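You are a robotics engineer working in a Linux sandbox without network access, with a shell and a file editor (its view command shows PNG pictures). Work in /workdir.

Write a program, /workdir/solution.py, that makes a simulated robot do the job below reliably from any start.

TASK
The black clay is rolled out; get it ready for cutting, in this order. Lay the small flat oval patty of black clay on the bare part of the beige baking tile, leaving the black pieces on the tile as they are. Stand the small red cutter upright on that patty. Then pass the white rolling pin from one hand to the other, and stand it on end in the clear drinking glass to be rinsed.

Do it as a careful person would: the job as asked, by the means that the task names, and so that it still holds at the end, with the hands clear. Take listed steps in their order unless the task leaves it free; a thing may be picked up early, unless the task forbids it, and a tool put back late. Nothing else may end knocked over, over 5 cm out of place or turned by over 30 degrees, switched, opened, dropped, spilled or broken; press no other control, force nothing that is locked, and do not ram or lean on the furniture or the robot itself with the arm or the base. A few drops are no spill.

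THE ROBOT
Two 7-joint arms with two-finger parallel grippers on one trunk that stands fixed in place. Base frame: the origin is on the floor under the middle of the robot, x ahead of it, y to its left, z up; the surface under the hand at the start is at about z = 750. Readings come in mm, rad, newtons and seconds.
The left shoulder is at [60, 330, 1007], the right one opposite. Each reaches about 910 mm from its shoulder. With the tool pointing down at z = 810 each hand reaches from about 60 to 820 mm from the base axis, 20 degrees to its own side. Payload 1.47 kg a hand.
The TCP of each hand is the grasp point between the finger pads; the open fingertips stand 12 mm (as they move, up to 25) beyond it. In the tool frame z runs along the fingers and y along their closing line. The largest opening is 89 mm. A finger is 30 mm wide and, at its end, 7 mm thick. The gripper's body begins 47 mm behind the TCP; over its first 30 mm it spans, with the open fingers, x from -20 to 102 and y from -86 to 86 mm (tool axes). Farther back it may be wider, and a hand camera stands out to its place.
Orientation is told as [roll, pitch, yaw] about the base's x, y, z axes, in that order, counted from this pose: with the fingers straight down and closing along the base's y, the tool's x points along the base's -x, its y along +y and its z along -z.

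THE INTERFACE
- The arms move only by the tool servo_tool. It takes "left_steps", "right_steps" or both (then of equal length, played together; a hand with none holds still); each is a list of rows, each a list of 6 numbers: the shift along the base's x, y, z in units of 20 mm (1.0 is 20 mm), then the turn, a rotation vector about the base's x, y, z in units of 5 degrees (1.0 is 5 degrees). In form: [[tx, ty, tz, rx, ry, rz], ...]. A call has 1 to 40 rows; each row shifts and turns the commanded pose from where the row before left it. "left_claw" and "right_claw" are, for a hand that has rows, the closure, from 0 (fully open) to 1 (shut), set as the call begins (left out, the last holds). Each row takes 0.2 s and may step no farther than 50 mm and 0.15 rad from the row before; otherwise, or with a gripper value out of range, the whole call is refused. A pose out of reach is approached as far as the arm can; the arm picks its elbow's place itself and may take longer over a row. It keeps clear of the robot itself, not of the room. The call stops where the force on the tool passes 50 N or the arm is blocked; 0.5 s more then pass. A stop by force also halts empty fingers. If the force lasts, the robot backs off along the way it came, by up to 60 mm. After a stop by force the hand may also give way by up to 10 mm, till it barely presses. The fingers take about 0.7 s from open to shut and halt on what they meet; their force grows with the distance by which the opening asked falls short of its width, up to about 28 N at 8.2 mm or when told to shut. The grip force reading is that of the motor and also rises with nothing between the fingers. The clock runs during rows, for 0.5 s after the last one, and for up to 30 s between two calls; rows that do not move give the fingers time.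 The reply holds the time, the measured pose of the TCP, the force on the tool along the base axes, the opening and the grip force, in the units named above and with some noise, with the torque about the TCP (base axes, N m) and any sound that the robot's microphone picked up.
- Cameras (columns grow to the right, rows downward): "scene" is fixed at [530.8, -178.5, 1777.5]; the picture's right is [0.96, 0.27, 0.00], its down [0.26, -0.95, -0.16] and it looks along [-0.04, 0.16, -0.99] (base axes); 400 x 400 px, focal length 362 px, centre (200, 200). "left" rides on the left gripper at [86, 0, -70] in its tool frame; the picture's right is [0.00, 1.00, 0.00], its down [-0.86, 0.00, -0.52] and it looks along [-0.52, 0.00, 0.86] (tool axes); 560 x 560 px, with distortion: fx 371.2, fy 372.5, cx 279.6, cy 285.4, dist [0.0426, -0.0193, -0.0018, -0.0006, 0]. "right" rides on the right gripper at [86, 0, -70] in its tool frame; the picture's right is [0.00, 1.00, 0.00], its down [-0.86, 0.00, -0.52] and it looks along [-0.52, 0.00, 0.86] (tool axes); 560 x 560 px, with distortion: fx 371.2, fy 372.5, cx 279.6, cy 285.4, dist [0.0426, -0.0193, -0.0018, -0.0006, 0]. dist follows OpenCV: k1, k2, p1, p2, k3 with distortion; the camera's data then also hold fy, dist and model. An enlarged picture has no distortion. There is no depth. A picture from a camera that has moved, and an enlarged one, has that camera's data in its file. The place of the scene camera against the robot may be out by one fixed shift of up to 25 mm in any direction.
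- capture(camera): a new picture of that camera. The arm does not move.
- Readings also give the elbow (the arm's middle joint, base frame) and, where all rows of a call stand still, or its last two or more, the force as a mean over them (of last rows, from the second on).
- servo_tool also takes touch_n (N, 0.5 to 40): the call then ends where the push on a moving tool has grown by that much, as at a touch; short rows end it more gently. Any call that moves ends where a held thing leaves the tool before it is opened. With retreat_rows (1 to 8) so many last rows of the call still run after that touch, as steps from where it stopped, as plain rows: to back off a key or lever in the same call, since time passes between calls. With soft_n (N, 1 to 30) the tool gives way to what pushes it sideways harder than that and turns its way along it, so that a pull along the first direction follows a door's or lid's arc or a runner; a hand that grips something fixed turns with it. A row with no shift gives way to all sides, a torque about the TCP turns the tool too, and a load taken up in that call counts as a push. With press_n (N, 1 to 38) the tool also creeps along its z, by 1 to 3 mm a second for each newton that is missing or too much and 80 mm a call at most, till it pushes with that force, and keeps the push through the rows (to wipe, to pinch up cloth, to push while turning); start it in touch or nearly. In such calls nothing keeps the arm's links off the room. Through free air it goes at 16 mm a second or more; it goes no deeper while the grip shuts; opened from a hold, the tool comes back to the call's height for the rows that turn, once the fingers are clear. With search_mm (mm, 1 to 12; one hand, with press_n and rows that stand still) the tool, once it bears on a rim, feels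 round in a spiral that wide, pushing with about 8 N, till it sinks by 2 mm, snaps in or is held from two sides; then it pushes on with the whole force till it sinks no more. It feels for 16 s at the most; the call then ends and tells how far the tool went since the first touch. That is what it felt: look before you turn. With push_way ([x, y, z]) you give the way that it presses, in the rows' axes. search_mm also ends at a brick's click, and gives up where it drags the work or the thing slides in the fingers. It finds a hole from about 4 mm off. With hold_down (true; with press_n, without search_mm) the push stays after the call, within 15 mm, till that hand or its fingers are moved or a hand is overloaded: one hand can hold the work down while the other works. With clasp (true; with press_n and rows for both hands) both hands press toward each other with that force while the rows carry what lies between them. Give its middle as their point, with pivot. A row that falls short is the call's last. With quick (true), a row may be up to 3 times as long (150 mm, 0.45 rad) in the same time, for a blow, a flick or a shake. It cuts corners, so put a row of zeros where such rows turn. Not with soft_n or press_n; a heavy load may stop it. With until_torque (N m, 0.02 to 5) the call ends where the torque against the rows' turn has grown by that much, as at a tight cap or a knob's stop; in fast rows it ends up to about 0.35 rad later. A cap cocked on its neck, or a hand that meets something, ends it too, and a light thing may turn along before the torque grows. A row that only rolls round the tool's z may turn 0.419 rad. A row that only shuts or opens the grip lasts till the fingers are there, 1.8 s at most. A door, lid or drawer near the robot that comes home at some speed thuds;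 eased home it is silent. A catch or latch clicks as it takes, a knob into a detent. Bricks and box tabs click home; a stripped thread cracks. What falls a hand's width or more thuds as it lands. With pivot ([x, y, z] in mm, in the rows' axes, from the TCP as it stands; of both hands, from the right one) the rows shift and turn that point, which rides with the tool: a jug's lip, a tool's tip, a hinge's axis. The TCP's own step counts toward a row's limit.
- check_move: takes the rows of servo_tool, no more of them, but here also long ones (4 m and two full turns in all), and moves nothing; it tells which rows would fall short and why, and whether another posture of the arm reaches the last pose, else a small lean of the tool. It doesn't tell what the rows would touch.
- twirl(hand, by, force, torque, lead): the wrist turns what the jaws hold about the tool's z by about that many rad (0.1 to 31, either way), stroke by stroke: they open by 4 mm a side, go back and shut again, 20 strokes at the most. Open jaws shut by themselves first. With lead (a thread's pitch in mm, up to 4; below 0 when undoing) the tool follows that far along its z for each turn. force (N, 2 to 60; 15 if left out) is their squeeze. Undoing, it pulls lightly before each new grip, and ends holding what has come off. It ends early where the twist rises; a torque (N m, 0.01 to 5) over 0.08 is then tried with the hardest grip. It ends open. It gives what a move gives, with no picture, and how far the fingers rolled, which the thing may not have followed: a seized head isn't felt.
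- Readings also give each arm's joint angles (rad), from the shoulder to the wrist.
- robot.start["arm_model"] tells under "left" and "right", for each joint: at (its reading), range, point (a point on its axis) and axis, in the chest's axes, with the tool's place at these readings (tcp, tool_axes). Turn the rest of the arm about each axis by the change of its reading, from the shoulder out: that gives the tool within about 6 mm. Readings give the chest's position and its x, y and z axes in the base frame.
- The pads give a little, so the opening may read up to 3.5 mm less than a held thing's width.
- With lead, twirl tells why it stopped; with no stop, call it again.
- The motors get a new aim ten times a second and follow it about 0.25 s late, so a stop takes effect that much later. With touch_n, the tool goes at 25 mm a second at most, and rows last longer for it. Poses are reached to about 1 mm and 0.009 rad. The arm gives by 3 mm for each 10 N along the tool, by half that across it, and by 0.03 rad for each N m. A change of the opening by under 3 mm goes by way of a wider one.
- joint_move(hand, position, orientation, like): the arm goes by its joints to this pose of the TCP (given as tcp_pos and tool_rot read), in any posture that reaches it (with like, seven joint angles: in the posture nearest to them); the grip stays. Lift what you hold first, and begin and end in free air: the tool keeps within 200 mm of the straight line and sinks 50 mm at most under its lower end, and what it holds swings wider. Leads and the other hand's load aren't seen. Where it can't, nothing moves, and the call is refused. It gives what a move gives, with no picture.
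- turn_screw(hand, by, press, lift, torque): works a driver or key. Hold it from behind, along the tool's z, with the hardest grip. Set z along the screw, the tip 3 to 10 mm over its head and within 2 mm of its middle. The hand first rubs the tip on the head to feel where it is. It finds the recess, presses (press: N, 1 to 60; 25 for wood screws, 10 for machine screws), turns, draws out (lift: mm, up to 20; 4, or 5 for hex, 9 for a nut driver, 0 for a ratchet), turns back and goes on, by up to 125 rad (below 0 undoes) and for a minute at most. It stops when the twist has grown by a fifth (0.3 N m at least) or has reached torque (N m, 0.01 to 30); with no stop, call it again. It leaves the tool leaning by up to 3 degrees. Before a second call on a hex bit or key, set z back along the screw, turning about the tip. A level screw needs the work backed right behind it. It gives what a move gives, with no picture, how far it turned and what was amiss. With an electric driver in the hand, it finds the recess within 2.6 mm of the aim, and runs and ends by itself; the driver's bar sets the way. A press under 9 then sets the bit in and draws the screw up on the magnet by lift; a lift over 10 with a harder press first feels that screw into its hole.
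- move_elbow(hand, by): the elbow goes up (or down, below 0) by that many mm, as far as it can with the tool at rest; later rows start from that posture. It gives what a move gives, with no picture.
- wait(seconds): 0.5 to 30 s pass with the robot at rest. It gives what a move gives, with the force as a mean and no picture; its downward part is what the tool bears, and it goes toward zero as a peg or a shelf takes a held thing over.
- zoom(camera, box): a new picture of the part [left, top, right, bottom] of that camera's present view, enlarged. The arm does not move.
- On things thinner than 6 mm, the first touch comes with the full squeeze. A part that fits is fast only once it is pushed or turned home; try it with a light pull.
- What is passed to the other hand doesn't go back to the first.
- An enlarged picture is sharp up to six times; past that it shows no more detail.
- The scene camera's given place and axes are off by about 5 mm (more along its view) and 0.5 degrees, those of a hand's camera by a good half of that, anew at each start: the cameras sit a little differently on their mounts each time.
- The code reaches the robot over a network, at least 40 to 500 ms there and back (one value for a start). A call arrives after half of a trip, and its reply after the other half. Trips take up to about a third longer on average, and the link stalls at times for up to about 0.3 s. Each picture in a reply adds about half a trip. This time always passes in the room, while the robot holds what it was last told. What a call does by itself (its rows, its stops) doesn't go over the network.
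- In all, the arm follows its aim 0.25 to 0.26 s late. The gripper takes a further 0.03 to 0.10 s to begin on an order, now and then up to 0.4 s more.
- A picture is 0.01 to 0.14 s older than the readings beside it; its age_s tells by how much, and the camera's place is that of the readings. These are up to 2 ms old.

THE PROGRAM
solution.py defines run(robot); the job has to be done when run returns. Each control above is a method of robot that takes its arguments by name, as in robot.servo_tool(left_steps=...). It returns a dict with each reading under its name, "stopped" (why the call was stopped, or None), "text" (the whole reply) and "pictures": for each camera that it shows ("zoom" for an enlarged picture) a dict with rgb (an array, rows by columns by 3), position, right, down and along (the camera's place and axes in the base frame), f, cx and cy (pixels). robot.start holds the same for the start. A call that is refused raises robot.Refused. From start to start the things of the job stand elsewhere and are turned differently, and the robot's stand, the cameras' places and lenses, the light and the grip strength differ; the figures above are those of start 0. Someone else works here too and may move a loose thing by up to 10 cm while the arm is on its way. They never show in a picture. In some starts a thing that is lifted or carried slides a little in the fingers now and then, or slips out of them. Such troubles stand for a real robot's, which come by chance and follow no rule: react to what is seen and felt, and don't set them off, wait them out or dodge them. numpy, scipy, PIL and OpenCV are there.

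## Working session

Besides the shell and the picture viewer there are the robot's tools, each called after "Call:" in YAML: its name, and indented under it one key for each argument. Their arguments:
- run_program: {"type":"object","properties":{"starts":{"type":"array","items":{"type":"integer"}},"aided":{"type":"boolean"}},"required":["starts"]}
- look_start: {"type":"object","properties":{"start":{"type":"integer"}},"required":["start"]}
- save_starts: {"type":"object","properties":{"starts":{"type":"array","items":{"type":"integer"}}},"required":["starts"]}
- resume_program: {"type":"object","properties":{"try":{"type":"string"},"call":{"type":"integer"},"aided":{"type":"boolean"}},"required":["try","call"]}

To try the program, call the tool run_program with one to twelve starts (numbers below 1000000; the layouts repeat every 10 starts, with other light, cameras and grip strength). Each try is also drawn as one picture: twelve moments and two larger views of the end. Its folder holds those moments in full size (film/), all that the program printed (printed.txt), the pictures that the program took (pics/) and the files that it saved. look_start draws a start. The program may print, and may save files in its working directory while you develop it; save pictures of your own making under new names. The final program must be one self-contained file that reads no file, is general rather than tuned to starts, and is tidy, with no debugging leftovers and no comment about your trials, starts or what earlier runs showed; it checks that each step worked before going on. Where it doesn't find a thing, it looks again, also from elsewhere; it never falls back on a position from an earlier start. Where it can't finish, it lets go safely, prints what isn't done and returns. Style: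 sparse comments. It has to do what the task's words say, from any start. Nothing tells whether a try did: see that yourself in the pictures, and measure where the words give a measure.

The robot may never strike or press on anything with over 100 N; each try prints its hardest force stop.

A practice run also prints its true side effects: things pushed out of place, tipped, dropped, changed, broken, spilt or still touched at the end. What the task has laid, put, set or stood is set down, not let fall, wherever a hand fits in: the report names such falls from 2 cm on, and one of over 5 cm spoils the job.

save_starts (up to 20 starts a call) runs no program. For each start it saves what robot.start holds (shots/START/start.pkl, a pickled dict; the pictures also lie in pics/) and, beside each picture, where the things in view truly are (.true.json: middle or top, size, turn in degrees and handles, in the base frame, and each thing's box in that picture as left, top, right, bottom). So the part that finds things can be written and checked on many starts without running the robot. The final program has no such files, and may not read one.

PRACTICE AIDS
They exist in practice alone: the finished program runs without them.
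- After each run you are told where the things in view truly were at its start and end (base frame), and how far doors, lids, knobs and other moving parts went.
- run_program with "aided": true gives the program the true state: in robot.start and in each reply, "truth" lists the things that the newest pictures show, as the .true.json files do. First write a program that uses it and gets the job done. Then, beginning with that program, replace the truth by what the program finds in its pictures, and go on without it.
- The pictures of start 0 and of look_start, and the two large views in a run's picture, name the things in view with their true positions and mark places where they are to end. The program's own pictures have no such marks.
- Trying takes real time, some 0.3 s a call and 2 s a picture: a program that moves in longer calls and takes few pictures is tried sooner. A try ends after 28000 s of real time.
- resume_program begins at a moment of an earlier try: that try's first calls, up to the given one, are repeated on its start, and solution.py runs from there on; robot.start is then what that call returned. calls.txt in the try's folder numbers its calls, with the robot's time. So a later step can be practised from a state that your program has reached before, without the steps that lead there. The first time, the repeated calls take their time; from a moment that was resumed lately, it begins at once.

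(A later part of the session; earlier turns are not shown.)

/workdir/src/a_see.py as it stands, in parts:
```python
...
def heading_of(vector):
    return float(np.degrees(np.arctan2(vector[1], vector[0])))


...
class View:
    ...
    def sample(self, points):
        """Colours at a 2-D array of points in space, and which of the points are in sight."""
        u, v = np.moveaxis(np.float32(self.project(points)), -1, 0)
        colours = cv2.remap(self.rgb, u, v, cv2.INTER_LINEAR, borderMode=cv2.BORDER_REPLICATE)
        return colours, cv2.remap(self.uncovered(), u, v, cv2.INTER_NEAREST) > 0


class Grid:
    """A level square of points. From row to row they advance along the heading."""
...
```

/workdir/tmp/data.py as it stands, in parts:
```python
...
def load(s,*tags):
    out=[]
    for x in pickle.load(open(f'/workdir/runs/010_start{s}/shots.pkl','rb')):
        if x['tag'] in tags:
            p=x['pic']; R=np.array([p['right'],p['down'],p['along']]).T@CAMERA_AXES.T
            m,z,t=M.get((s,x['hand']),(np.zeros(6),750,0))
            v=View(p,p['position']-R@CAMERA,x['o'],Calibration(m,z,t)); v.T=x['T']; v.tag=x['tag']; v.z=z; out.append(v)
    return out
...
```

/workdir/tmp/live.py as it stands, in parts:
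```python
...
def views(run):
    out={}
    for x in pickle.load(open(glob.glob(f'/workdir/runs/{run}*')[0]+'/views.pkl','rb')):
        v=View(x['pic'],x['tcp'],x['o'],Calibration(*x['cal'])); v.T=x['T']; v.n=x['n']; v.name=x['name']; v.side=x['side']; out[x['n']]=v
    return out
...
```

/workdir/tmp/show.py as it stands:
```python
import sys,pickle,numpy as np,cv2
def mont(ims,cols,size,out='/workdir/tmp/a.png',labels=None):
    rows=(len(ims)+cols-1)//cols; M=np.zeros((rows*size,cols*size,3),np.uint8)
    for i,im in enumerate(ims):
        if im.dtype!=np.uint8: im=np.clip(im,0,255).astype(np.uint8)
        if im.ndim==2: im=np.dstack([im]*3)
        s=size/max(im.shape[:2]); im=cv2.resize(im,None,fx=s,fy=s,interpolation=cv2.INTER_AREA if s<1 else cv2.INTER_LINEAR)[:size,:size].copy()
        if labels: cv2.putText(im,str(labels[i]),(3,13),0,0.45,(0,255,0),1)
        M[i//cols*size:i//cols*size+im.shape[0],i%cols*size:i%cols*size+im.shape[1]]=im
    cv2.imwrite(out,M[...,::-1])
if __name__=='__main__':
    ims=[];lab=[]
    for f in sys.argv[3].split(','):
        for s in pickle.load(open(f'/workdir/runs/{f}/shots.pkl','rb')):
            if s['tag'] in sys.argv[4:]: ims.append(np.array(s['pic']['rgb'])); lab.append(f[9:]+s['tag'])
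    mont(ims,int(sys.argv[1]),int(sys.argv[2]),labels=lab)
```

```bash
cd /workdir && sed -n '421,$p' src/b_do.py; cat src/c_dev.py src/f1.py tmp/build.sh
```

```text
        hand.travel(self.above(pin.centre + shift * level(yaw), 110), (yaw, 0))
        hand.grip(opening)
        hand.move(self.above(hand.aim, 66), step=15)
        seen = find_pin(hand.look(), pin.centre, 60, pin.heading)
        if seen is not None:
            along, across, _ = (seen.centre - pin.centre) @ turn('z', yaw)
        if seen is None or abs(along) > 28 or abs(across) > 8 or skew(seen.heading, pin.heading) > 5:
            raise Mishap('the rolling pin is not where it was')
        grasp = pin.centre + shift * level(yaw) + across * level(yaw + 90)
        hand.move(at_height(grasp, hand.aim[2]) + hand.aim - hand.pos)
        hand.shift((self.table + fingertip(28) + 2.5 - hand.pos[2]) * UP, step=4, touch=3)
        if hand.pos[2] > self.table + fingertip(28) + 10:
            raise Mishap('something is in the way of the fingers')
        hand.source = hand.pos, hand.angles
        hand.grip(33)
        hand.grip(0)
        held = (at_height(pin.centre, self.table + PIN_RADIUS) - hand.pos) @ hand.rot * [1, 0, 1]
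        hand.shift(30 * UP, step=6)
        hand.check_hold('rolling pin')
        hand.move(self.above(hand.aim, 140), step=15)
        return held

    def pass_pin(self):
        giver, taker = self.right, self.left
        held = self.pick_pin(giver, (0, -10, 10, -20, 20, -30))
        middle = self.above(self.HANDOVER, 190)
        giver.move(self.above((520, -200), 180), (giver.angles[0] / 2 + self.GIVER[0] / 2, 20))
        giver.move(middle - tool_axes(self.GIVER) @ held, self.GIVER)
        giver.check_hold('rolling pin')

        taker.face(middle + 60 * UP, (self.TAKER[0], -68), 250, 0)
        taker.grip(70)
        side = level(self.GIVER[0])
        for _ in range(3):
            pivot = giver.pos + giver.rot[:, 2] * held[2]
            top = find_pin_top(taker.look(), pivot, PIN_LENGTH / 2 - held[0], side, np.arange(-30, 31, 1.5))
            if top.clearness < 0.4:
                raise Mishap('the top of the rolling pin was not found')
            lean = np.degrees(np.arcsin(top.axis @ side))
            if abs(lean) < 3.5:
                break
            giver.move(giver.aim, giver.angles + [0, lean], step=10)
        else:
            raise Mishap('the rolling pin does not stay upright')
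        grasp, way = top.centre - self.GRIP_BELOW_TOP * top.axis, tool_axes(self.TAKER)[:, 2]
        taker.move(grasp - 100 * way, self.TAKER)
        taker.move(grasp - 55 * way)
        if taker.move(grasp + taker.aim - taker.pos, step=5, touch=4):
            raise Mishap('the rolling pin is in the way of the fingers')
        taker.grip(36)
        taker.grip(0)
        taker.check_hold('rolling pin')
        self.hanging = self.TAKER[1], (top.centre - PIN_LENGTH * top.axis - taker.pos) @ taker.rot * [1, 0, 1]
        self.done.add('pass')
        giver.source = None
        giver.grip(75)
        giver.shift(-90 * giver.rot[:, 2], step=15)
        giver.move(self.above((500, -170), 230), (90, 45))

    def retake_pin(self):
        """A pin that was lost after the pass stays with the left hand, which turns it upright by itself."""
        hand = self.left
        self.search(hand, 'glass', GLASS_HEIGHT, find_rim, 300)
        foot = self.pick_pin(hand, (-35, -25, -45)) - [PIN_LENGTH / 2, 0, 0]
        hand.move(self.above(hand.aim, 270), step=20)
        hand.travel(self.above((600, 200), 290), (180 + hand.bearing((600, 200, 0)), -90))
        self.hanging, hand.source = (-90, foot), None

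    def carry_pin(self, foot, bearing, **how):
        """Bring the foot of the upright pin to a point."""
        angles = 180 + bearing, self.hanging[0]
        return self.left.move(foot - tool_axes(angles) @ self.hanging[1], angles, **how)

    def pin_foot(self):
        return self.left.pos + self.left.rot @ self.hanging[1]

    def lower_pin(self, floor, bearing):
        """Feel for the floor with the pin's foot, let go and draw back."""
        hand = self.left
        touched = self.carry_pin(floor + 20 * UP, bearing, step=5, touch=2.5)
        touched = touched or self.carry_pin(floor - 20 * UP, bearing, step=1.5, touch=2)
        if not touched or self.pin_foot()[2] > floor[2] + 35:
            raise Mishap('the foot of the rolling pin does not meet the floor')
        hand.grip(34)
        hand.grip(70)
        self.hanging, self.places['pin'] = None, floor
        hand.shift(-90 * hand.rot[:, 2], step=10)

    def stand_pin(self):
        hand, glass = self.left, self.above(self.places['glass'], GLASS_HEIGHT)
        bearing, clear = hand.bearing(glass), GLASS_HEIGHT + 32
        sees_down = self.hanging[0] > -50
        hand.shift((self.table + clear - self.pin_foot()[2]) * UP, step=12)
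        self.carry_pin(self.above(glass - 75 * level(bearing), clear), bearing, step=20)
        if sees_down:
            rim = find_rim(hand.look(), glass, 130) or self.search(hand, 'glass', GLASS_HEIGHT, find_rim, 390)[0]
            glass = self.places['glass'] = rim.centre
        hand.check_hold('rolling pin')
        self.carry_pin(self.above(glass, clear - 12), bearing, step=15)
        if self.carry_pin(glass - 10 * UP, bearing, step=3, touch=2):
            raise Mishap('the rolling pin meets the rim of the glass')
        if sees_down:
            rim = find_rim(hand.look(), glass, 16, least=0.22)
            if rim is None or apart(rim.centre, glass) > 9:
                raise Mishap('the glass is not where it was')
        self.lower_pin(self.above(glass, GLASS_FLOOR), bearing)

    def rinse_pin(self):
        if 'pass' not in self.done:
            self.pass_pin()
        elif self.hanging is None:
            self.retake_pin()
        self.stand_pin()

    def pin_in_glass(self):
        hand = self.left
        glass = self.above(self.places['glass'], GLASS_HEIGHT)
        for off in (0, -25):
            view = hand.view_of(glass + 60 * UP, (180 + hand.bearing(glass) + off, -56), 330, 0)
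            rim = find_rim(view, glass, 40, least=0.35)
            side = level(heading_of(glass - view.pos) + 90)
            top = rim and find_pin_top(view, self.above(rim.centre, GLASS_FLOOR), PIN_LENGTH, side, np.arange(-26, 27))
            if top and top.clearness > 0.52:
                return True
        return False

    # ---- the whole

    def put_back(self, hand):
        """Set down what the hand still holds where it came from, and lift the hand clear."""
        if hand.source is not None and hand.holds:
            point, angles = hand.source
            hand.rise_to(self.table + 60)
            hand.move(at_height(point, hand.aim[2]), angles, step=20)
            hand.move(at_height(point, min(hand.aim[2], point[2] + 50)), step=15)
            hand.move(point, step=2, touch=3)
            hand.grip(hand.opening + 10)
        hand.source = None
        hand.rise_to(self.table + 85)

    def recover(self):
        """Get both hands free and apart, except that the left one keeps a pin that it holds upright."""
        left = self.left
        if self.hanging and not left.holds:
            self.hanging, self.places['pin'] = None, left.pos
        if not self.hanging and apart(left.pos, self.LEFT_REST) > 20:
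            self.put_back(left)
            left.grip(max(left.opening, 46))
            left.shift(-80 * left.rot[:, 2], step=10)
            left.travel(self.LEFT_REST, (180, 0))
        self.put_back(self.right)

    def park_pin(self):
        """Stand the pin on a free part of the table."""
        hand = self.left
        hand.shift((self.table + GLASS_HEIGHT + 32 - self.pin_foot()[2]) * UP, step=12)
        spot = find_free_spot(hand.look(), self.pin_foot(), 60)
        self.carry_pin(self.above(spot, GLASS_HEIGHT + 32), hand.bearing(spot), step=20)
        self.lower_pin(spot, hand.bearing(spot))

    def next_step(self):
        """The number of the first step that is not seen to be done."""
        if 'glass' not in self.places:
            return 0
        if self.hanging:
            return 3
        if not ('patty' in self.done and self.patty_on_tile()):
            return 1
        if not ('cutter' in self.done and self.cutter_on_patty()):
            return 2
        return 4 if 'pass' in self.done and self.pin_in_glass() else 3

    def guarded(self, action, *arguments):
        try:
            action(*arguments)
        except (Mishap, self.robot.Refused) as trouble:
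            print('Trouble:', trouble)
            return False
        return True

    def work(self):
        steps = [(self.survey, 'look over the table'), (self.lay_patty, 'lay the patty on the tile'),
                 (self.stand_cutter, 'stand the cutter on the patty'),
                 (self.rinse_pin, 'pass the rolling pin over and stand it in the glass')]
        tries = [3, 7, 9, 6, 0]
        step = 0

        def advance():
            nonlocal step
            step = self.next_step()

        while tries[step]:
            tries[step] -= 1
            if not self.guarded(steps[step][0]):
                self.guarded(self.recover)
            self.guarded(advance)
        if self.hanging:
            self.guarded(self.park_pin)
        self.guarded(self.left.travel, self.LEFT_REST, (180, 0))
        self.guarded(self.right.travel, self.RIGHT_REST, (180, 0))
        print('Not done: ' + '; '.join(words for _, words in steps[step:]) if steps[step:] else 'Done.')


def run(robot):
    Job(robot).work()


# ================= dev wrapper
import functools, time as _t
np.set_printoptions(precision=1, suppress=True, linewidth=250)
_log = open('log.txt', 'w', buffering=1)
_T = {}
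import pickle
_V = []
_NAMES = ('black clay patty', 'red dot cutter', 'rolling pin', 'rinse glass')
def _fmt(x):
    if isinstance(x, Cutter): return 'C%s t%.0f e%.0f m%.2f' % (x.centre, np.degrees(np.arccos(np.clip(x.axes[2, 2], -1, 1))), heading_of(x.axes[:, 0]) % 180, x.misfit)
    if isinstance(x, (Thing, Patch)): return '%s/%.0f' % (x[0], x[1])
    if isinstance(x, Blob): return '%s a%.0f' % (x.centre, x.area)
    if isinstance(x, Top): return '%s lean%.0f %.2f' % (x[0], np.degrees(np.arccos(min(x[1][2], 1))), x[2])
    if isinstance(x, tuple): return '(' + ', '.join(_fmt(y) for y in x) + ')'
    if isinstance(x, float): return '%.2f' % x
    if isinstance(x, View): return 'view'
    return str(x)
def _wrap(owner, name):
    f = owner[name] if isinstance(owner, dict) else getattr(owner, name)
    @functools.wraps(f)
    def g(*a, **k):
        try: r = f(*a, **k)
        except Exception as e:
            print('  !', name, repr(e)[:150], file=_log); raise
        print('  *', name, _fmt(r), file=_log); return r
    if isinstance(owner, dict): owner[name] = g
    else: setattr(owner, name, g)
for _n in 'calibrate find_patty follow_cutter find_free_spot find_bare_tile find_red_spot find_cutter find_held_cutter find_pin find_pin_top find_rim'.split(): _wrap(globals(), _n)
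for _n in 'next_step turn_cutter retake_pin best_grasp pick_cutter cutter_in_hand cutter_on_patty pick_pin pin_in_glass lay_patty set_cutter pass_pin stand_pin'.split(): _wrap(Job, _n)
class _Proxy:
    def __init__(s, r): s.r = r; s.start = r.start; s.Refused = r.Refused; s.n = 0; s.shown = {}
    def __getattr__(s, name):
        def call(**k):
            try: L = getattr(s.r, name)(**k)
            except s.r.Refused as e:
                print('REFUSED', name, str(e)[:200], file=_log); raise
            s.n += 1; h = k.get('hand') or k.get('camera') or ('left' if 'left_steps' in k else 'right'); ch = []
            for t in L.get('truth', []):
                if t['name'] in _NAMES:
                    _T[t['name']] = t; d = (t['centre'], t.get('tilt'))
                    if s.shown.get(t['name']) != d: s.shown[t['name']] = d; ch.append('%s%s t%s' % (t['name'].split()[-1], np.array(d[0]).astype(int), d[1]))
            if name in ('capture', 'zoom', 'wait'):
                if name != 'wait' or ch: print(s.n, name, h, *ch, file=_log)
            else: print(s.n, name[:5], h[0], np.array(L[h + '_tcp_pos']), 'o%.1f' % L[h + '_opening'], 'f%.1f' % L[h + '_gripper_force'], 'e%.0f' % L[h + '_elbow'][1], (L['stopped'] or '')[:90], *ch, file=_log)
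            return L
        return call
_pic = Hand.picture
def _picture(s, reply, name):
    v = _pic(s, reply, name)
    _V.append(dict(n=s.robot.n, side=s.side, name=name, pic={k: (np.array(x, np.uint8) if k == 'rgb' else x) for k, x in reply['pictures'][name].items()}, tcp=s.pos, o=s.opening, T=dict(_T), hand=s))
    return v
Hand.picture = _picture
_run = run
def run(robot):
    p = _Proxy(robot)
    try: _run(p)
    finally:
        for v in _V: v['cal'] = tuple(v.pop('hand').calibration)
        pickle.dump(_V, open('views.pkl', 'wb'))

# fault injection: chosen by the left hand's start opening parity is not used; a plan per start comes from PLAN
def drop(hand, tilt=None, height=None, at=None, yaw=None):
    yaw = hand.angles[0] if yaw is None else yaw
    p = hand.aim if at is None else at
    hand.move(at_height(p, hand.aim[2]), (yaw, 0), step=15)
    hand.move(at_height(p, height or hand.aim[2]), (yaw, tilt or 0), step=15)
    hand.grip(hand.opening + 8); hand.move(hand.aim, rest=4)
    print('  # injected drop', file=_log)
    raise Mishap('injected drop')
_count = {}
def once(name, n=1):
    _count[name] = _count.get(name, 0) + 1
    return _count[name] <= n
_pp = Job.pick_patty
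def pick_patty(s, *a):
    r = _pp(s, *a)
    if once('patty'): drop(s.right, at=s.places['tile'] + [10, -18, 0], yaw=230)
    return r
Job.pick_patty = pick_patty
_sc = Job.set_cutter
def set_cutter(s, held):
    if once('cutter'): drop(s.right, tilt=-50, height=785, at=s.right.aim + [-45, 10, 0], yaw=130 + 100 * (s.places['glass'][1] > 200))
    return _sc(s, held)
Job.set_cutter = set_cutter
cd /workdir/src; if [ "$1" = final ]; then cat a_see.py b_do.py > ../solution.py; else cat a_see.py b_do.py c_dev.py $1 > ../solution.py; fi; cd /workdir; python3 -m py_compile solution.py && wc -l solution.py
```

```bash
cd /workdir && ls runs | tail -8; cat runs/021_start37/log.txt | cut -c1-220 | sed -n 25,230p
```

```text
016_start33
016_start34
017_start34
018_start34
019_start34
020_start34
021_start34
021_start37
  * find_red_spot [ 624.2 -242.8  759.7] a213
  * find_red_spot [ 624.3 -243.1  759.7] a207
  * find_red_spot [ 624.2 -242.   759.7] a201
  * find_red_spot [ 623.3 -242.8  759.7] a194
  * find_pin [ 580.1 -320.5  764.7]/90
  * find_pin [ 579.1 -319.5  764.7]/88
  * find_pin [ 580.1 -318.5  764.7]/90
  * find_pin [ 580.1 -316.5  764.7]/90
  * find_pin [ 579.1 -318.5  764.7]/90
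18 joint l [ 668.5  229.8 1063.1] o88.6 f0.0 e323 
20 capture left
21 joint l [ 707.4  350.5 1098. ] o88.6 f0.0 e331 
23 capture left
24 joint l [ 705.4  168.6 1068. ] o88.6 f0.0 e290 
26 capture left
27 joint l [706.6 149.6 979.6] o88.6 f0.0 e310 
29 capture left
  * calibrate ([-0.7 -0.   2.6  0.  -0.   0. ], 750.74, 0.34)
  * find_rim [807.  326.5 841.7]/38
  * find_rim [807.  326.5 841.7]/38
  * find_rim [807.  325.5 841.7]/38
  * find_rim None
30 joint l [ 480.4  249.4 1099.7] o88.6 f0.0 e317 
  * next_step 1
31 joint r [ 481.3 -256.9  923.3] o89.1 f0.1 e-317 
33 capture right
  * find_patty [ 496.1 -257.   753.7]/-170
34 joint r [ 533.6 -148.5  955.8] o89.1 f0.1 e-311 
36 capture right
  * find_bare_tile [ 540.1 -148.5  756.7]/52
  * best_grasp (189.94, 0, 31)
37 joint r [ 496.8 -256.7  846.6] o89.1 f0.0 e-324 
38 servo r [ 496.  -257.2  845.4] o31.3 f0.0 e-324 
39 servo r [ 495.8 -256.9  804.5] o31.3 f0.1 e-327 
41 capture right
  * find_patty [ 496.1 -256.8  753.7]/-170
42 servo r [ 496.9 -257.5  790.4] o31.3 f0.1 e-321 
43 servo r [ 495.7 -256.5  790.6] o31.3 f0.0 e-320 
44 servo r [ 495.7 -256.7  776.7] o31.3 f0.1 e-320 
45 servo r [ 495.7 -256.7  776.7] o22.8 f0.1 e-320 
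46 servo r [ 495.7 -256.8  776.8] o21.7 f0.0 e-320 stopped in row 3 (right hand): the held thing left the tool; the commanded pose is now the
47 servo r [ 495.6 -256.8  776.7] o20.8 f0.0 e-320 
48 servo r [ 495.6 -256.9  776.7] o19.4 f0.0 e-320 
49 servo r [ 495.6 -256.9  776.7] o19.4 f0.1 e-320 
50 servo r [ 495.6 -256.8  776.7] o18.3 f1.5 e-320 
51 servo r [ 495.6 -256.8  776.7] o18.3 f1.4 e-320 
52 servo r [ 494.9 -256.7  810.4] o18.3 f1.3 e-320  patty[ 495 -257  787] tNone
53 servo r [ 550.2 -166.3  811.3] o18.3 f1.6 e-307  patty[ 550 -166  788] tNone
54 servo r [ 550.  -166.8  811.2] o18.3 f1.6 e-307  patty[ 550 -167  788] tNone
55 servo r [ 550.  -166.8  811.2] o26.4 f0.1 e-307  patty[ 555 -170  759] tNone
56 servo r [ 550.  -166.8  811.2] o26.4 f0.2 e-307 
  # injected drop
  ! lay_patty Mishap('injected drop')
57 servo r [ 550.2 -167.1  835. ] o26.4 f0.1 e-305 
  * next_step 1
58 joint r [ 481.3 -257.1  923. ] o26.4 f0.0 e-321 
60 capture right
  * find_patty [ 554.9 -170.3  759.7]/78
61 joint r [ 533.1 -148.1  955.7] o26.4 f0.2 e-309 
63 capture right
  * find_bare_tile [ 540.1 -149.5  756.7]/53
  * best_grasp (258.19, 0, 31)
64 joint r [ 554.9 -169.9  846.1] o26.4 f0.0 e-315 
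65 servo r [ 554.8 -169.9  846. ] o30.4 f0.1 e-315 
66 servo r [ 554.6 -170.4  810.9] o30.4 f0.0 e-315 
68 capture right
  * find_patty [ 554.9 -169.5  759.7]/78
69 servo r [ 555.3 -169.6  796.5] o30.4 f0.0 e-316 
70 servo r [ 555.1 -168.8  781.9] o30.4 f0.1 e-311 
71 servo r [ 555.1 -168.8  782. ] o22.4 f0.1 e-311 
72 servo r [ 555.1 -168.8  781.9] o22.2 f0.0 e-311 
73 servo r [ 555.1 -168.8  782. ] o21.0 f0.1 e-311 
74 servo r [ 555.1 -168.8  782. ] o19.7 f0.1 e-311 
75 servo r [ 555.1 -168.8  782. ] o19.7 f0.0 e-311 
76 servo r [ 555.1 -168.8  781.9] o18.7 f1.3 e-311 
77 servo r [ 555.1 -168.8  782.2] o17.8 f1.3 e-311 stopped in row 3 (right hand): the held thing left the tool; the commanded pose is now the patty[ 555 -168  759] tNone
78 servo r [ 554.9 -169.1  809.9] o17.6 f0.8 e-315  patty[ 555 -169  787] tNone
  ! lay_patty Mishap('the patty is not between the fingers')
79 servo r [ 554.1 -168.4  834.4] o17.6 f0.3 e-315  patty[ 554 -168  811] tNone
  * next_step 1
80 joint r [ 539.8 -169.9  922.8] o17.6 f0.0 e-311  patty[ 528 -187  760] tNone
82 capture right
  * find_patty [ 528.5 -187.2  759.7]/-157
83 joint r [ 533.2 -149.5  955.6] o17.6 f0.0 e-308 
85 capture right
  * find_bare_tile [ 540.1 -149.5  756.7]/53
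  * best_grasp (203.37, 6, 31)
86 joint r [ 528.4 -187.5  845.8] o17.6 f0.0 e-315 
87 servo r [ 528.5 -187.5  846. ] o30.6 f0.0 e-315 
88 servo r [ 522.6 -189.4  811.2] o30.6 f0.1 e-313 
90 capture right
  * find_patty [ 527.9 -187.1  759.7]/-157
91 servo r [ 523.  -189.1  796.5] o30.6 f0.1 e-312 
92 servo r [ 521.6 -189.2  796.8] o30.6 f0.0 e-311 
93 servo r [ 521.6 -189.2  796.7] o30.6 f0.2 e-311 
94 servo r [ 522.7 -190.3  796.5] o30.6 f0.2 e-311 
95 servo r [ 522.9 -190.3  782. ] o30.6 f0.1 e-312 
96 servo r [ 522.9 -190.3  782.1] o23.1 f0.1 e-312 
97 servo r [ 522.9 -190.3  782.1] o21.4 f0.1 e-312 
98 servo r [ 522.9 -190.3  782.1] o21.1 f0.1 e-312 
99 servo r [ 522.9 -190.3  782.1] o21.1 f0.2 e-312 
100 servo r [ 522.9 -190.3  782.1] o19.2 f0.0 e-312 
101 servo r [ 522.9 -190.3  782.1] o19.2 f0.0 e-312 
102 servo r [ 522.9 -190.3  782.1] o18.1 f0.1 e-312  patty[ 528 -188  760] tNone
103 servo r [ 522.9 -190.3  782.1] o16.6 f0.0 e-312 
104 servo r [ 522.9 -190.3  782.1] o16.2 f0.4 e-312 
105 servo r [ 522.9 -190.3  782.2] o15.2 f2.0 e-312 stopped in row 3 (right hand): the held thing left the tool; the commanded pose is now the patty[ 529 -188  760] tNone
106 servo r [ 522.9 -190.3  782.3] o14.6 f1.6 e-312 
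107 servo r [ 523.4 -190.4  810.7] o14.6 f1.4 e-314  patty[ 529 -188  789] tNone
108 servo r [ 494.  -169.6  813.9] o14.6 f1.4 e-312  patty[ 500 -167  792] tNone
110 capture right
  * find_bare_tile [ 546.1 -144.5  756.7]/35
111 servo r [ 534.8 -151.7  794.7] o14.6 f1.4 e-300  patty[ 541 -150  773] tNone
112 servo r [ 535.3 -151.8  782.9] o14.6 f1.4 e-301  patty[ 541 -149  761] tNone
113 servo r [ 535.3 -151.8  783. ] o29.7 f0.1 e-301  patty[ 541 -149  760] tNone
114 servo r [ 534.9 -152.1  803.1] o29.7 f0.0 e-300 
115 servo r [ 534.5 -151.7  834.4] o29.7 f0.0 e-306 
116 servo r [ 534.6 -151.6  834.6] o88.7 f0.0 e-306 
  * lay_patty None
117 joint r [ 528.  -149.7  936.7] o88.7 f0.1 e-310 
119 capture right
  * find_patty [ 541.2 -149.3  759.7]/179
  * find_bare_tile [ 540.1 -149.5  756.7]/52
  * next_step 2
120 joint r [ 609.1 -242.   929. ] o88.7 f0.1 e-322 
122 capture right
  * find_red_spot [ 623.4 -242.9  759.7] a201
123 joint r [ 626.7 -238.7  848.7] o88.7 f0.0 e-324 
125 zoom right
126 joint r [ 626.3 -246.2  849. ] o88.7 f0.1 e-315 
128 zoom right
  * find_cutter C[ 623.7 -242.7  756.4] t2 e71 m0.16
  * best_grasp (90.79, 4, 24)
129 joint r [ 623.5 -238.1  840.8] o88.7 f0.1 e-314 
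130 servo r [ 623.5 -238.2  840.8] o23.8 f0.0 e-314 
131 servo r [ 623.6 -238.2  796.8] o23.8 f0.2 e-315 
133 zoom right
  * follow_cutter C[ 624.3 -243.5  757.3] t1 e72 m0.07
134 servo r [ 624.3 -239.3  791.9] o23.8 f0.1 e-319 
135 servo r [ 624.3 -240.8  780.1] o23.8 f0.0 e-315 
136 servo r [ 624.  -238.3  779. ] o23.8 f0.1 e-315 
137 servo r [ 624.3 -239.4  778.1] o23.8 f0.1 e-317 
138 servo r [ 624.3 -239.4  778.1] o16.8 f0.0 e-313 
139 servo r [ 624.3 -239.4  778.1] o13.0 f11.7 e-312  cutter[ 624 -243  757] t0
140 servo r [ 624.  -239.2  810.4] o13.0 f11.8 e-316  cutter[ 624 -243  789] t0
  * pick_cutter C[ 4.  -0.  20.8] t180 e19 m0.00
141 servo r [ 580.3 -230.1  810.6] o13.0 f11.5 e-362  cutter[ 583 -228  789] t0
142 servo r [ 584.7 -230.2  805.8] o13.0 f11.4 e-428 stopped in row 6 (right hand): the arm was blocked (forearm on something outside); the com patty[ 541 -146  760] tNone cutter[ 594 -220  789] t28 pin[ 585 -316  764] t
143 servo r [ 585.1 -224.3  812.3] o13.0 f11.0 e-432  cutter[ 594 -214  795] t28 pin[ 585 -316  764] t24
144 servo r [ 625.3 -240.4  809.8] o13.0 f11.9 e-280  cutter[ 625 -244  788] t0
145 servo r [ 625.3 -240.5  809.9] o13.0 f11.2 e-280 
146 servo r [ 625.1 -240.5  777.8] o13.0 f11.3 e-275 stopped in row 17 (right hand): the force on the tool changed by as much as was asked; the cutter[ 625 -244  757] t0
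147 servo r [ 625.1 -240.5  777.8] o23.0 f0.0 e-275  cutter[ 625 -244  756] t0
148 servo r [ 625.5 -240.6  836.1] o23.0 f0.1 e-282 
149 joint r [ 527.7 -149.4  936.2] o23.0 f0.0 e-308 
151 capture right
  * find_patty None
152 joint r [ 525.  -140.7  994.8] o23.0 f0.2 e-307 
154 capture right
  * find_patty [ 541.1 -146.   759.7]/179
  * find_bare_tile [ 540.1 -145.5  756.7]/53
  * next_step 2
155 joint r [ 608.9 -243.3  929.1] o23.0 f0.1 e-321 
157 capture right
  * find_red_spot [ 624.7 -243.9  759.7] a201
158 joint r [ 628.7 -241.   848.7] o23.0 f0.0 e-321 
160 zoom right
161 joint r [ 628.3 -247.2  848.3] o23.0 f0.0 e-325 
163 zoom right
  * find_cutter C[ 625.  -243.6  756.6] t3 e71 m0.24
  * best_grasp (90.62, 4, 24)
164 joint r [ 624.7 -239.3  840.9] o23.0 f0.0 e-315 
165 servo r [ 624.9 -239.6  841.1] o23.0 f0.1 e-318 
166 servo r [ 625.1 -240.   796.8] o23.0 f0.1 e-315 
168 zoom right
  * follow_cutter C[ 625.5 -244.7  757.4] t1 e72 m0.07
169 servo r [ 626.5 -240.7  792.4] o23.0 f0.1 e-316 
170 servo r [ 625.8 -240.9  779.8] o23.0 f0.1 e-315 
171 servo r [ 625.9 -240.8  778.9] o23.0 f0.1 e-314 
172 servo r [ 625.6 -240.9  778. ] o15.9 f0.1 e-314 
173 servo r [ 625.6 -240.7  778. ] o12.7 f12.3 e-314  cutter[ 626 -244  757] t0
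174 servo r [ 625.3 -239.9  810.3] o12.7 f12.2 e-317  cutter[ 625 -244  789] t0
  * pick_cutter C[ 4.   0.  20.6] t179 e18 m0.00
175 servo r [ 509.9 -145.4  817.7] o12.7 f12.4 e-314  cutter[ 514 -146  796] t0
176 wait right cutter[ 514 -145  796] t0
177 capture right
  * find_patty None
  ! set_cutter Mishap('the patty is not where it was')
178 servo r [ 625.2 -240.6  817.2] o12.7 f11.9 e-315  cutter[ 625 -244  796] t0
179 servo r [ 625.1 -240.6  817.6] o12.7 f12.4 e-317 
180 servo r [ 625.3 -240.7  778.7] o12.7 f12.1 e-311  cutter[ 625 -244  757] t0
181 servo r [ 625.2 -240.3  779.6] o23.0 f0.0 e-316  cutter[ 625 -244  756] t0 pin[ 585 -316  764] t23
182 servo r [ 625.  -240.7  836.6] o23.0 f0.1 e-316 
183 joint r [ 527.8 -149.   935.8] o23.0 f0.0 e-312 
185 capture right
  * find_patty None
186 joint r [ 525.4 -141.   994.7] o23.0 f0.0 e-306 
188 capture right
  * find_patty [ 541.1 -146.4  759.7]/179
  * find_bare_tile [ 540.1 -145.5  756.7]/53
  * next_step 2
189 joint r [ 610.  -244.1  929.1] o23.0 f0.1 e-322 
191 capture right
  * find_red_spot [ 624.6 -244.1  759.7] a200
192 joint r [ 627.9 -241.2  848.3] o23.0 f0.0 e-321 
194 zoom right
```

```bash
cd /workdir && diff src_v2/b_do.py src/b_do.py | head -150; grep -n "shows_held_patty" -A14 src_v2/a_see.py
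```

```text
22a23
>         self.holds = reply[self.side + '_gripper_force'] > 0.8 and self.opening > 5
85,87c86,87
<             if 'left the tool' in stop:
<                 self.source = None
<             if touch is None or 'as much as' not in stop:
---
>             expected = (touch is not None and 'as much as' in stop) or (opening is not None and 'left the tool' in stop)
>             if not expected:
94c94
<     def home_in(self, point, within=0.45):
---
>     def home_in(self, point):
96,98c96,98
<         for _ in range(4):
<             self.move(self.aim + point - self.pos, step=4, rest=3)
<             if np.linalg.norm(point - self.pos) < within:
---
>         for gain in (1, 0.6, 0.6, 0.5):
>             self.shift(gain * (point - self.pos), step=4, rest=3)
>             if np.linalg.norm(point - self.pos) < 0.65:
103a104,115
>     def pinch(self, width):
>         """Close in small steps till the fingers bear on something: soft clay flows under a firmer grip."""
>         for opening in width - np.arange(0, 9, 0.8):
>             held = self.holds
>             self.grip(opening)
>             if held and self.holds:
>                 break
> 
>     def check_hold(self, name):
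>         if not self.holds:
>             raise Mishap(f'the {name} is not between the fingers')
> 
155,156c167,169
<         self.places, self.patty, self.squeeze, self.passed = {}, None, 2.2, False
<         self.hanging = None  # the left hand's tilt and height over the pin's foot, while it holds the pin
---
>         self.places, self.patty = {}, None
>         self.done = set()  # what the hands have carried out; the cameras confirm it
>         self.hanging = None  # while the left hand holds the pin upright: its tilt, and the pin's foot in its axes
221,224c234
<         view = hand.look()
<         if not shows_held_patty(view, shift):
<             raise Mishap('the patty is not between the fingers')
<         if find_bare_tile(view, spot, 8) is None:
---
>         if find_bare_tile(hand.look(), spot, 8) is None:
227a238
>         hand.check_hold('patty')
229c240,241
<         self.places['patty'] = self.places['tile'] = spot
---
>         self.places['patty'] = spot
>         self.done.add('patty')
245c257
<         hand.home_in(at_height(seen.centre + shift * level(yaw), low + 14), within=0.8)
---
>         hand.home_in(at_height(seen.centre + shift * level(yaw), low + 14))
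251,252c263,264
<         hand.grip(width - self.squeeze)
<         self.squeeze = min(self.squeeze + 1.2, 6)  # each grip leaves the soft clay a little narrower
---
>         self.done -= {'patty', 'cutter'}
>         hand.pinch(width + 0.3)
253a266
>         hand.check_hold('patty')
290c303
<             self.right_cutter(cutter, view)
---
>             self.turn_cutter(cutter, view)
292,301c305,307
<         held = self.pick_cutter(cutter, view)
<         self.set_cutter(held)
< 
<     def right_cutter(self, cutter, view):
<         raise Mishap('the cutter lies on its side')
< 
<     def pick_cutter(self, cutter, view):
<         """Take the standing cutter by its flange, clear of the ears. Gives its pose in the tool's axes."""
<         hand, ears = self.right, heading_of(cutter.axes[:, 0])
<         choices = [(hand_yaw(ears + off), shift, opening, abs(off) + 6 * abs(shift - 4) + 20 * (24 - opening))
---
>         ears = heading_of(cutter.axes[:, 0])
>         choices = [(hand_yaw(ears + off), shift, opening,
>                     abs(off) + 6 * abs(shift - 4) + 20 * (24 - opening) + 0.3 * abs(hand_yaw(ears + off) - 170))
303d308
<         choices = [(yaw, shift, opening, cost + 0.3 * abs(yaw - 170)) for yaw, shift, opening, cost in choices]
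305,308c310,328
<         foot = cutter.centre[2] - CUTTER_HEIGHT / 2 - self.table
<         foot = min((0, TILE_HEIGHT, TILE_HEIGHT + PATTY_HEIGHT, foot + 2.2), key=lambda h: abs(h - foot))
<         centre = self.above(cutter.centre, foot + CUTTER_HEIGHT / 2)
<         hand.travel(self.above(centre + shift * level(yaw), 85), (yaw, 0))
---
>         self.set_cutter(self.pick_cutter(cutter, (yaw, 0), shift, opening, 2.6))
> 
>     def pick_cutter(self, cutter, angles, shift, opening, gap):
>         """Grip it with its flange at shift along the tool's x and the fingertips a gap over its ground.
> 
>         Gives its pose in the tool's axes.
>         """
>         hand, axes = self.right, tool_axes(angles)
>         depth = -(CUTTER_POINTS @ cutter.axes[2]).min()
>         ground = cutter.centre[2] - depth - self.table
>         ground = min((0, TILE_HEIGHT, TILE_HEIGHT + PATTY_HEIGHT, ground + 2.2), key=lambda h: abs(h - ground))
>         cutter = cutter._replace(centre=self.above(cutter.centre, ground + depth))
>         height = self.table + ground + gap + np.abs(axes[2]) @ [FINGER_WIDTH / 2, 0, fingertip(13)]
> 
>         def grasp():
>             point = cutter.centre + (CUTTER_HEIGHT / 2 - 1) * cutter.axes[:, 2] - shift * axes[:, 0]
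>             return point + axes[:, 2] * (height - point[2]) / axes[2, 2]
> 
>         hand.travel(self.above(grasp(), 90), angles)
310,318c330,339
<         for tips, step in ((foot + 22, 10), (foot + 5, 3)):
<             if hand.move(self.above(centre + shift * level(yaw), fingertip(opening) + tips), step=step, touch=2.5):
<                 raise Mishap('something is in the way of the fingers')
<             seen = find_cutter([hand.zoom(centre)], centre[2])
<             if seen is None or apart(seen.centre, centre) > 5 or seen.axes[2, 2] < 0.85:
<                 raise Mishap('the cutter is not where it was')
<             cutter, centre = seen, at_height(seen.centre, centre[2])
<         hand.home_in(self.above(centre + shift * level(yaw), foot + fingertip(13) + 2.6))
<         hand.grip(2 * CUTTER_RADIUS + 2)
---
>         if hand.move(grasp() + 18 * UP, step=10, touch=2.5):
>             raise Mishap('something is in the way of the fingers')
>         cutter = follow_cutter(hand.zoom(cutter.centre), cutter)
>         if cutter is None:
>             raise Mishap('the cutter is not where it was')
>         hand.shift(grasp() + 14 * UP - hand.pos)
>         if hand.shift((height + 1.5 - hand.pos[2]) * UP, step=2, touch=2.5):
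>             raise Mishap('something is in the way of the fingers')
>         hand.home_in(grasp())
>         hand.grip(2 * CUTTER_RADIUS + 3)
320,322c341,345
<         hand.grip(9)
<         held = Cutter((centre - hand.pos) @ hand.rot * [1, 0, 1], hand.rot.T @ cutter.axes, 0)
<         hand.move(self.above(hand.aim, 64), step=6)
---
>         self.done.discard('cutter')
>         hand.grip(8.5)
>         held = Cutter((cutter.centre - hand.pos) @ hand.rot * [1, 0, 1], hand.rot.T @ cutter.axes, 0)
>         hand.move(self.above(hand.aim, 60), step=6)
>         hand.check_hold('cutter')
324a348,363
>     def turn_cutter(self, cutter, view):
>         """Tip a fallen cutter past its balance on a free spot: from its side it comes to stand, from its head to lie."""
>         hand, angles = self.right, (180, -56)
>         spot = find_free_spot(view, cutter.centre, 30)
>         lying = cutter.axes[2, 2] > -0.6
243:def shows_held_patty(view, shift):
244-    points = view.tcp + np.array([[(shift + x, y, 20.0) for x in (-6, 0, 6) for y in (-3, 3)]]) @ view.tool.T
245-    return np.median(shade(view.sample(points)[0])) < np.percentile(shade(view.rgb), 70) - 0.5
246-
247-
248-def find_bare_tile(view, near, reach, patty=None):
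249-    """The widest plain pale circle that has black pieces beside it. A patty that lies in it is overlooked."""
250-    grid = Grid(near, reach + 80, 1.0)
251-    image, seen = view.sample(grid.points)
252-    image = cv2.medianBlur(image, 5)
253-    light = blur(shade(image), 1)
254-    plain = (np.hypot(*np.gradient(light)) < 0.025) & (warmth(blur(image, 2)) < view.tint - 0.1)
255-    plain &= seen & (light > np.percentile(light[seen], 80) - 0.5)
256-    if patty is not None:
257-        local = (grid.points - patty.centre) @ turn('z', patty.heading)
```

```bash
cd /workdir && for d in runs/015_start* runs/016_start*; do echo "== $d"; awk '/best_grasp/{c++} c==1' $d/log.txt | grep -E "servo r" | sed -n '4,12p' | awk '{o="";f="";for(i=1;i<=NF;i++){if($i~/^o[0-9]/)o=$i; if($i~/^f[0-9]/)f=$i}; printf "%s/%s%s ", o,f,($0~/left the tool/?"(L)":"")} END{print ""}'; done; ls runs/016_start34 runs/021_start37; cat runs/021_start37/printed.txt | head -30
```

```text
== runs/015_start20
o29.7/ o29.7/ o18.4/ o17.9/ o17.9/ o17.9/ o17.9/ o28.2/ o28.2/ 
== runs/015_start21
o29.7/ 
== runs/015_start22
o29.6/ 
== runs/016_start23
o30.7/ o20.8/ o20.3/ o20.3/ o20.3/ o20.3/ o29.4/ o29.4/ o29.4/ 
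== runs/016_start24
o30.8/ o30.8/ o30.8/ o30.8/ o20.4/ o20.4/ o20.4/ o20.4/ o20.4/ 
== runs/016_start25
o30.7/ o30.7/ o30.7/ o30.7/ o20.6/ o20.6/ o20.6/ o20.6/ o20.6/ 
== runs/016_start26
o31.3/ o31.3/ o20.4/ o20.4/ o20.4/ o20.4/ o20.4/ o30.3/ o30.3/ 
== runs/016_start27
o30.2/ o30.2/ o30.2/ o20.3/ o20.3/ o20.3/ o20.3/ o20.3/ o29.6/ 
== runs/016_start28
o30.7/ o30.7/ o20.8/ o20.3/ o20.3/ o20.3/ o20.3/ o29.9/ o29.9/ 
== runs/016_start29
o30.8/ o30.8/ o30.8/ o21.1/ o21.1/ o21.1/ o21.1/ o21.1/ o29.8/ 
== runs/016_start30
o30.8/ o20.8/ o20.5/ o20.5/ o20.5/ o20.5/ o29.7/ o29.7/ o29.7/ 
== runs/016_start31
o31.0/ o20.9/ o20.9/ o20.9/ o20.9/ o20.9/ o29.6/ o29.6/ o29.6/ 
== runs/016_start32
o30.8/ o30.8/ o20.8/ o20.8/ o20.8/ o20.8/ o20.8/ o29.4/ o29.4/ 
== runs/016_start33
o30.9/ o30.9/ o20.8/ o20.8/ o20.8/ o20.8/ o20.8/ o29.3/ o29.3/ 
== runs/016_start34
o31.0/ o24.4/(L) o18.9/ 
runs/016_start34:
calls.txt
film
film.png
log.txt
pics
printed.txt
solution.py
views.pkl

runs/021_start37:
calls.txt
film
film.png
log.txt
pics
printed.txt
solution.py
views.pkl
Trouble: injected drop
Trouble: the patty is not between the fingers
Trouble: stopped in row 6 (right hand): the arm was blocked (forearm on something outside); the commanded pose is now the measured one
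Trouble: the patty is not where it was
Trouble: the patty is not where it was
Trouble: the patty is not where it was
Trouble: the patty is not where it was
Trouble: the patty is not where it was
Trouble: the patty is not where it was
Trouble: the patty is not where it was
Trouble: the patty is not where it was
Not done: stand the cutter on the patty; pass the rolling pin over and stand it in the glass
```

```bash
cd /workdir && awk '/best_grasp/{c++} c>=1 && c<=4' runs/016_start34/log.txt | cut -c1-200 | head -70; grep -n "" runs/021_start37/calls.txt | sed -n 44,56p | cut -c1-300
```

```text
  * best_grasp (190.07, 0, 31)
37 joint r [ 395.6 -207.7  844.6] o88.8 e-312 
38 servo r [ 395.3 -207.8  844.4] o31.0 e-312 
39 servo r [ 395.6 -207.1  803.7] o31.0 e-310 
41 capture right
  * find_patty [ 395.7 -207.2  752.7]/-171
42 servo r [ 395.3 -207.1  790.3] o31.0 e-313 
43 servo r [ 395.5 -207.1  775.8] o31.0 e-310 
44 servo r [ 396.2 -207.   775.4] o24.4 e-316 stopped in row 3 (right hand): the held thing left the tool; the commanded pose is now the
  ! lay_patty Mishap('stopped in row 3 (right hand): the held thing left the tool; the commanded pose is now the measured one')
45 servo r [ 396.4 -207.8  835.2] o18.9 e-309 
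46 joint r [ 385.3 -207.1  922.1] o18.9 e-312 
48 capture right
  * find_patty [ 395.4 -207.1  752.7]/-167
49 joint r [433.  -99.9 954.6] o18.9 e-305 
51 capture right
  * find_bare_tile [439.8 -99.6 755.7]/53
  * best_grasp (192.64, 0, 31)
52 joint r [ 395.3 -207.9  844.7] o18.9 e-308 
53 servo r [ 395.2 -207.7  844.7] o31.3 e-308 
54 servo r [ 395.7 -207.3  803.2] o31.3 e-311 
56 capture right
  * find_patty [ 395.5 -207.4  752.7]/-167
57 servo r [ 395.6 -207.   790.2] o31.3 e-309 
58 servo r [ 395.4 -207.1  775.6] o31.3 e-313 
59 servo r [ 395.4 -207.1  775.6] o19.3 e-313 
60 servo r [ 395.3 -207.8  809.6] o19.3 e-309 
61 servo r [ 388.7 -111.   814.1] o19.3 e-300 
63 capture right
  * shows_held_patty False
  ! lay_patty Mishap('the patty is not between the fingers')
64 servo r [ 395.3 -207.1  814.8] o19.3 e-309 
65 servo r [ 395.3 -207.1  814.8] o19.3 e-309 
66 servo r [ 395.  -207.3  776.1] o19.3 e-312 
67 servo r [ 395.1 -207.2  776.2] o29.3 e-312 
68 servo r [ 394.9 -208.2  835.8] o29.3 e-313 
69 joint r [ 385.6 -207.   922.2] o29.3 e-312 
71 capture right
  * find_patty [ 395.5 -206.9  752.7]/-167
72 joint r [433.1 -99.3 955.2] o29.3 e-304 
74 capture right
  * find_bare_tile [439.8 -99.6 755.7]/53
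  * best_grasp (193.49, 0, 31)
75 joint r [ 395.1 -208.2  844.8] o29.3 e-311 
76 servo r [ 395.8 -207.2  845. ] o31.3 e-311 
77 servo r [ 394.9 -206.4  803.7] o31.3 e-309 
79 capture right
  * find_patty [ 395.7 -207.   752.7]/-167
80 servo r [ 395.9 -207.4  789.2] o31.3 e-312 
81 servo r [ 395.9 -207.6  776.3] o31.3 e-311 
82 servo r [ 395.9 -207.6  776.4] o18.3 e-311  patty[ 396 -208  753] tNone
83 servo r [ 396.6 -207.7  810.4] o18.3 e-312 
84 servo r [ 391.2 -111.   814.4] o18.3 e-300 
86 capture right
  * shows_held_patty False
  ! lay_patty Mishap('the patty is not between the fingers')
87 servo r [ 395.7 -209.4  814.9] o18.3 e-311 
88 servo r [ 395.9 -209.   815.1] o18.3 e-311 
89 servo r [ 396.  -208.6  776.6] o18.3 e-311 
90 servo r [ 396.  -208.6  776.6] o28.3 e-311 
91 servo r [ 395.1 -207.3  833.6] o28.3 e-313 
92 joint r [ 385.6 -206.5  921.9] o28.3 e-311 
94 capture right
  * find_patty [ 395.8 -208.1  752.7]/-160
95 joint r [ 432.6 -100.9  954.6] o28.3 e-302 
97 capture right
  * find_bare_tile [439.8 -99.6 755.7]/53
  * best_grasp (200.15, 0, 31)
98 joint r [ 396.  -208.   844.6] o28.3 e-312 
99 servo r [ 396.  -208.   844.6] o31.2 e-309 
44:44 69.6 s servo_tool
45:45 71.0 s servo_tool
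46:46 72.3 s servo_tool
47:47 73.5 s servo_tool
48:48 74.7 s servo_tool
49:49 75.9 s servo_tool
50:50 77.1 s servo_tool
51:51 78.3 s servo_tool
52:52 79.8 s servo_tool
53:53 82.0 s servo_tool
54:54 82.8 s servo_tool
55:55 84.2 s servo_tool
56:56 85.8 s servo_tool
```

```bash
cd /workdir/tmp && cat live.py && python3 - <<'E'
import pickle
for r in ['021_start37','021_start34','016_start34','016_start33','015_start20']:
    V=pickle.load(open(f'../runs/{r}/views.pkl','rb'))
    last=None
    print(r)
    for v in V:
        t=v['T'].get('black clay patty')
        if t:
            s={k:t[k] for k in t if k not in('box','name')}
            key=str(s.get('size'))
            if key!=last: print('  ',v['n'],s); last=key
E
```

```text
import pickle,numpy as np,sys,os,glob
sys.path.insert(0,'/workdir/src'); sys.path.insert(0,'/workdir/tmp')
from a_see import *
from show import mont
np.set_printoptions(precision=1,suppress=True,linewidth=200)
def views(run):
    out={}
    for x in pickle.load(open(glob.glob(f'/workdir/runs/{run}*')[0]+'/views.pkl','rb')):
        v=View(x['pic'],x['tcp'],x['o'],Calibration(*x['cal'])); v.T=x['T']; v.n=x['n']; v.name=x['name']; v.side=x['side']; out[x['n']]=v
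    return out
if __name__=='__main__':
    V=views(sys.argv[1]); ns=[int(a) for a in sys.argv[4:]] or list(V)
    mont([V[n].rgb for n in ns],int(sys.argv[2]),int(sys.argv[3]),labels=ns)
021_start37
   5 {'centre': [496.0, -257.0, 753.0], 'corners': [[517.0, -259.0, 753.0], [514.0, -247.0, 753.0], [476.0, -254.0, 754.0], [477.0, -266.0, 753.0]], 'top_z': 756.0}
021_start34
   5 {'centre': [396.0, -207.0, 753.0], 'corners': [[416.0, -209.0, 753.0], [414.0, -198.0, 753.0], [376.0, -204.0, 754.0], [377.0, -217.0, 753.0]], 'top_z': 756.0}
016_start34
   5 {'centre': [396.0, -207.0, 753.0], 'corners': [[416.0, -209.0, 753.0], [414.0, -198.0, 753.0], [376.0, -204.0, 754.0], [377.0, -217.0, 753.0]], 'top_z': 756.0}
016_start33
   5 {'centre': [446.0, -207.0, 753.0], 'corners': [[466.0, -209.0, 753.0], [464.0, -198.0, 753.0], [426.0, -204.0, 754.0], [427.0, -217.0, 753.0]], 'top_z': 756.0}
015_start20
   5 {'centre': [396.0, -257.0, 753.0], 'corners': [[417.0, -259.0, 753.0], [414.0, -247.0, 753.0], [376.0, -254.0, 754.0], [377.0, -266.0, 753.0]], 'top_z': 756.0}
```

```bash
cd /workdir && awk '/best_grasp/{c++} c>=1 && c<=3' runs/021_start34/log.txt | cut -c1-200 | head -70
```

```text
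  * best_grasp (189.74, 0, 31)
37 joint r [ 395.8 -206.7  845.2] o88.8 f0.0 e-312 
38 servo r [ 395.8 -206.7  845.2] o30.7 f0.1 e-312 
39 servo r [ 395.6 -206.1  804.4] o30.7 f0.0 e-310 
41 capture right
  * find_patty [ 395.4 -207.5  753.2]/-171
42 servo r [ 394.9 -207.8  790.2] o30.7 f0.1 e-314 
43 servo r [ 395.4 -208.   776.5] o30.7 f0.0 e-311 
44 servo r [ 395.5 -208.   775.5] o23.2 f0.1 e-315  patty[ 396 -208  753] tNone
45 servo r [ 395.5 -208.   775.7] o20.8 f2.3 e-315 
46 servo r [ 395.5 -208.   775.7] o20.8 f1.6 e-315 
47 servo r [ 396.1 -208.5  809. ] o20.8 f2.9 e-311  patty[ 396 -209  786] tNone
48 servo r [ 449.8 -116.6  809.5] o20.8 f1.7 e-303  patty[ 450 -116  787] tNone
49 servo r [ 449.5 -117.2  809.4] o20.8 f2.1 e-303  patty[ 450 -117  786] tNone
50 servo r [ 449.5 -117.1  809.4] o28.9 f0.1 e-303  patty[ 451 -117  759] tNone
51 servo r [ 449.5 -117.1  809.4] o28.9 f0.0 e-303 
  # injected drop
  ! lay_patty Mishap('injected drop')
52 servo r [ 449.7 -117.8  834.2] o28.9 f0.1 e-303 
  * next_step 1
53 joint r [ 385.8 -206.7  922.8] o28.9 f0.1 e-310 
55 capture right
  * find_patty [ 450.1 -117.6  759.2]/56
56 joint r [ 432.1 -100.6  955.4] o28.9 f0.1 e-303 
58 capture right
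  * find_bare_tile [ 438.8 -100.6  756.2]/53
  * best_grasp (235.68, 0, 31)
59 joint r [ 450.5 -117.6  845.3] o28.9 f0.0 e-304 
60 servo r [ 450.5 -117.6  845.3] o30.7 f0.0 e-304 
61 servo r [ 449.6 -117.5  811.2] o30.7 f0.0 e-304 
63 capture right
  * find_patty [ 450.3 -117.1  759.2]/54
64 servo r [ 450.4 -117.4  795.3] o30.7 f0.0 e-302 
65 servo r [ 450.5 -117.5  796.6] o30.7 f0.0 e-302 
66 servo r [ 450.7 -116.5  781.8] o30.7 f0.1 e-299 
67 servo r [ 450.6 -116.5  781.3] o21.8 f0.2 e-299 
68 servo r [ 450.6 -116.5  781.3] o21.8 f0.3 e-299 
69 servo r [ 450.6 -116.5  781.4] o20.8 f1.3 e-299 
70 servo r [ 450.6 -116.5  781.4] o20.8 f1.1 e-299 
71 servo r [ 450.9 -117.4  810. ] o20.8 f1.6 e-302  patty[ 451 -117  788] tNone
72 servo r [ 410.7 -141.5  813.1] o20.8 f1.4 e-309  patty[ 411 -142  791] tNone
74 capture right
  * find_bare_tile [435.8 -93.6 756.2]/42
75 servo r [438.8 -99.4 795.9] o20.8 f1.6 e-296  patty[ 439 -100  774] tNone
76 servo r [ 439.5 -100.2  783. ] o20.8 f1.1 e-298  patty[ 439 -100  761] tNone
77 servo r [ 439.5 -100.2  783. ] o30.0 f0.0 e-298  patty[ 439 -101  759] tNone
78 servo r [ 438.9 -100.1  801.9] o30.0 f0.1 e-298 
79 servo r [ 438.1 -100.2  836.9] o30.0 f0.1 e-303 
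80 servo r [ 438.2 -100.2  836.8] o88.9 f0.0 e-303 
  * lay_patty None
81 joint r [ 426.6 -100.5  935.8] o88.9 f0.0 e-307 
83 capture right
  * find_patty [ 438.6 -100.9  759.2]/55
  * find_bare_tile [ 438.8 -100.6  756.2]/53
  * next_step 2
84 joint r [ 508.  -192.5  928.6] o88.0 f0.0 e-312 
86 capture right
  * find_red_spot [ 522.8 -193.1  759.2] a190
87 joint r [ 525.7 -190.   848. ] o88.0 f0.1 e-316 
89 zoom right
90 joint r [ 526.4 -196.9  848.5] o88.6 f0.0 e-313 
92 zoom right
  * find_cutter C[ 523.4 -193.1  756.9] t2 e71 m0.11
  * best_grasp (90.89, 4, 24)
93 joint r [ 523.4 -189.4  840.7] o88.6 f0.1 e-311 
94 servo r [ 523.5 -189.5  840.9] o24.4 f0.0 e-312 
95 servo r [ 523.2 -189.6  796.4] o24.4 f0.0 e-313 
97 zoom right
  * follow_cutter C[ 523.6 -193.3  756.9] t1 e71 m0.07
98 servo r [ 523.8 -188.8  792.1] o24.4 f0.2 e-308 
```

```bash
cd /workdir/tmp && cat > pw.py <<'E'
from live import *
import sys
ims=[];lab=[]
for spec in sys.argv[1:]:
    r,ns=spec.split(':'); V=views(r)
    for n in map(int,ns.split(',')):
        v=V[n]; t=v.T['black clay patty']; c=np.array(t['centre'],float); k=np.array(t['corners'],float)
        h=heading_of(k[0]+k[1]-k[2]-k[3])
        g=Grid(c+[0,0,2],32,0.2,h+90); im,_=v.sample(g.points)
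        im=np.clip((im/255)**0.6*255,0,255)
        ims.append(im); lab.append(f'{r[-7:]} {n}')
mont(ims,4,320,labels=lab)
E
python3 pw.py 021_start37:41,60,82,119 016_start34:41,48,71,94 021_start34:41,55,63,83
```

```text
(no output)
```

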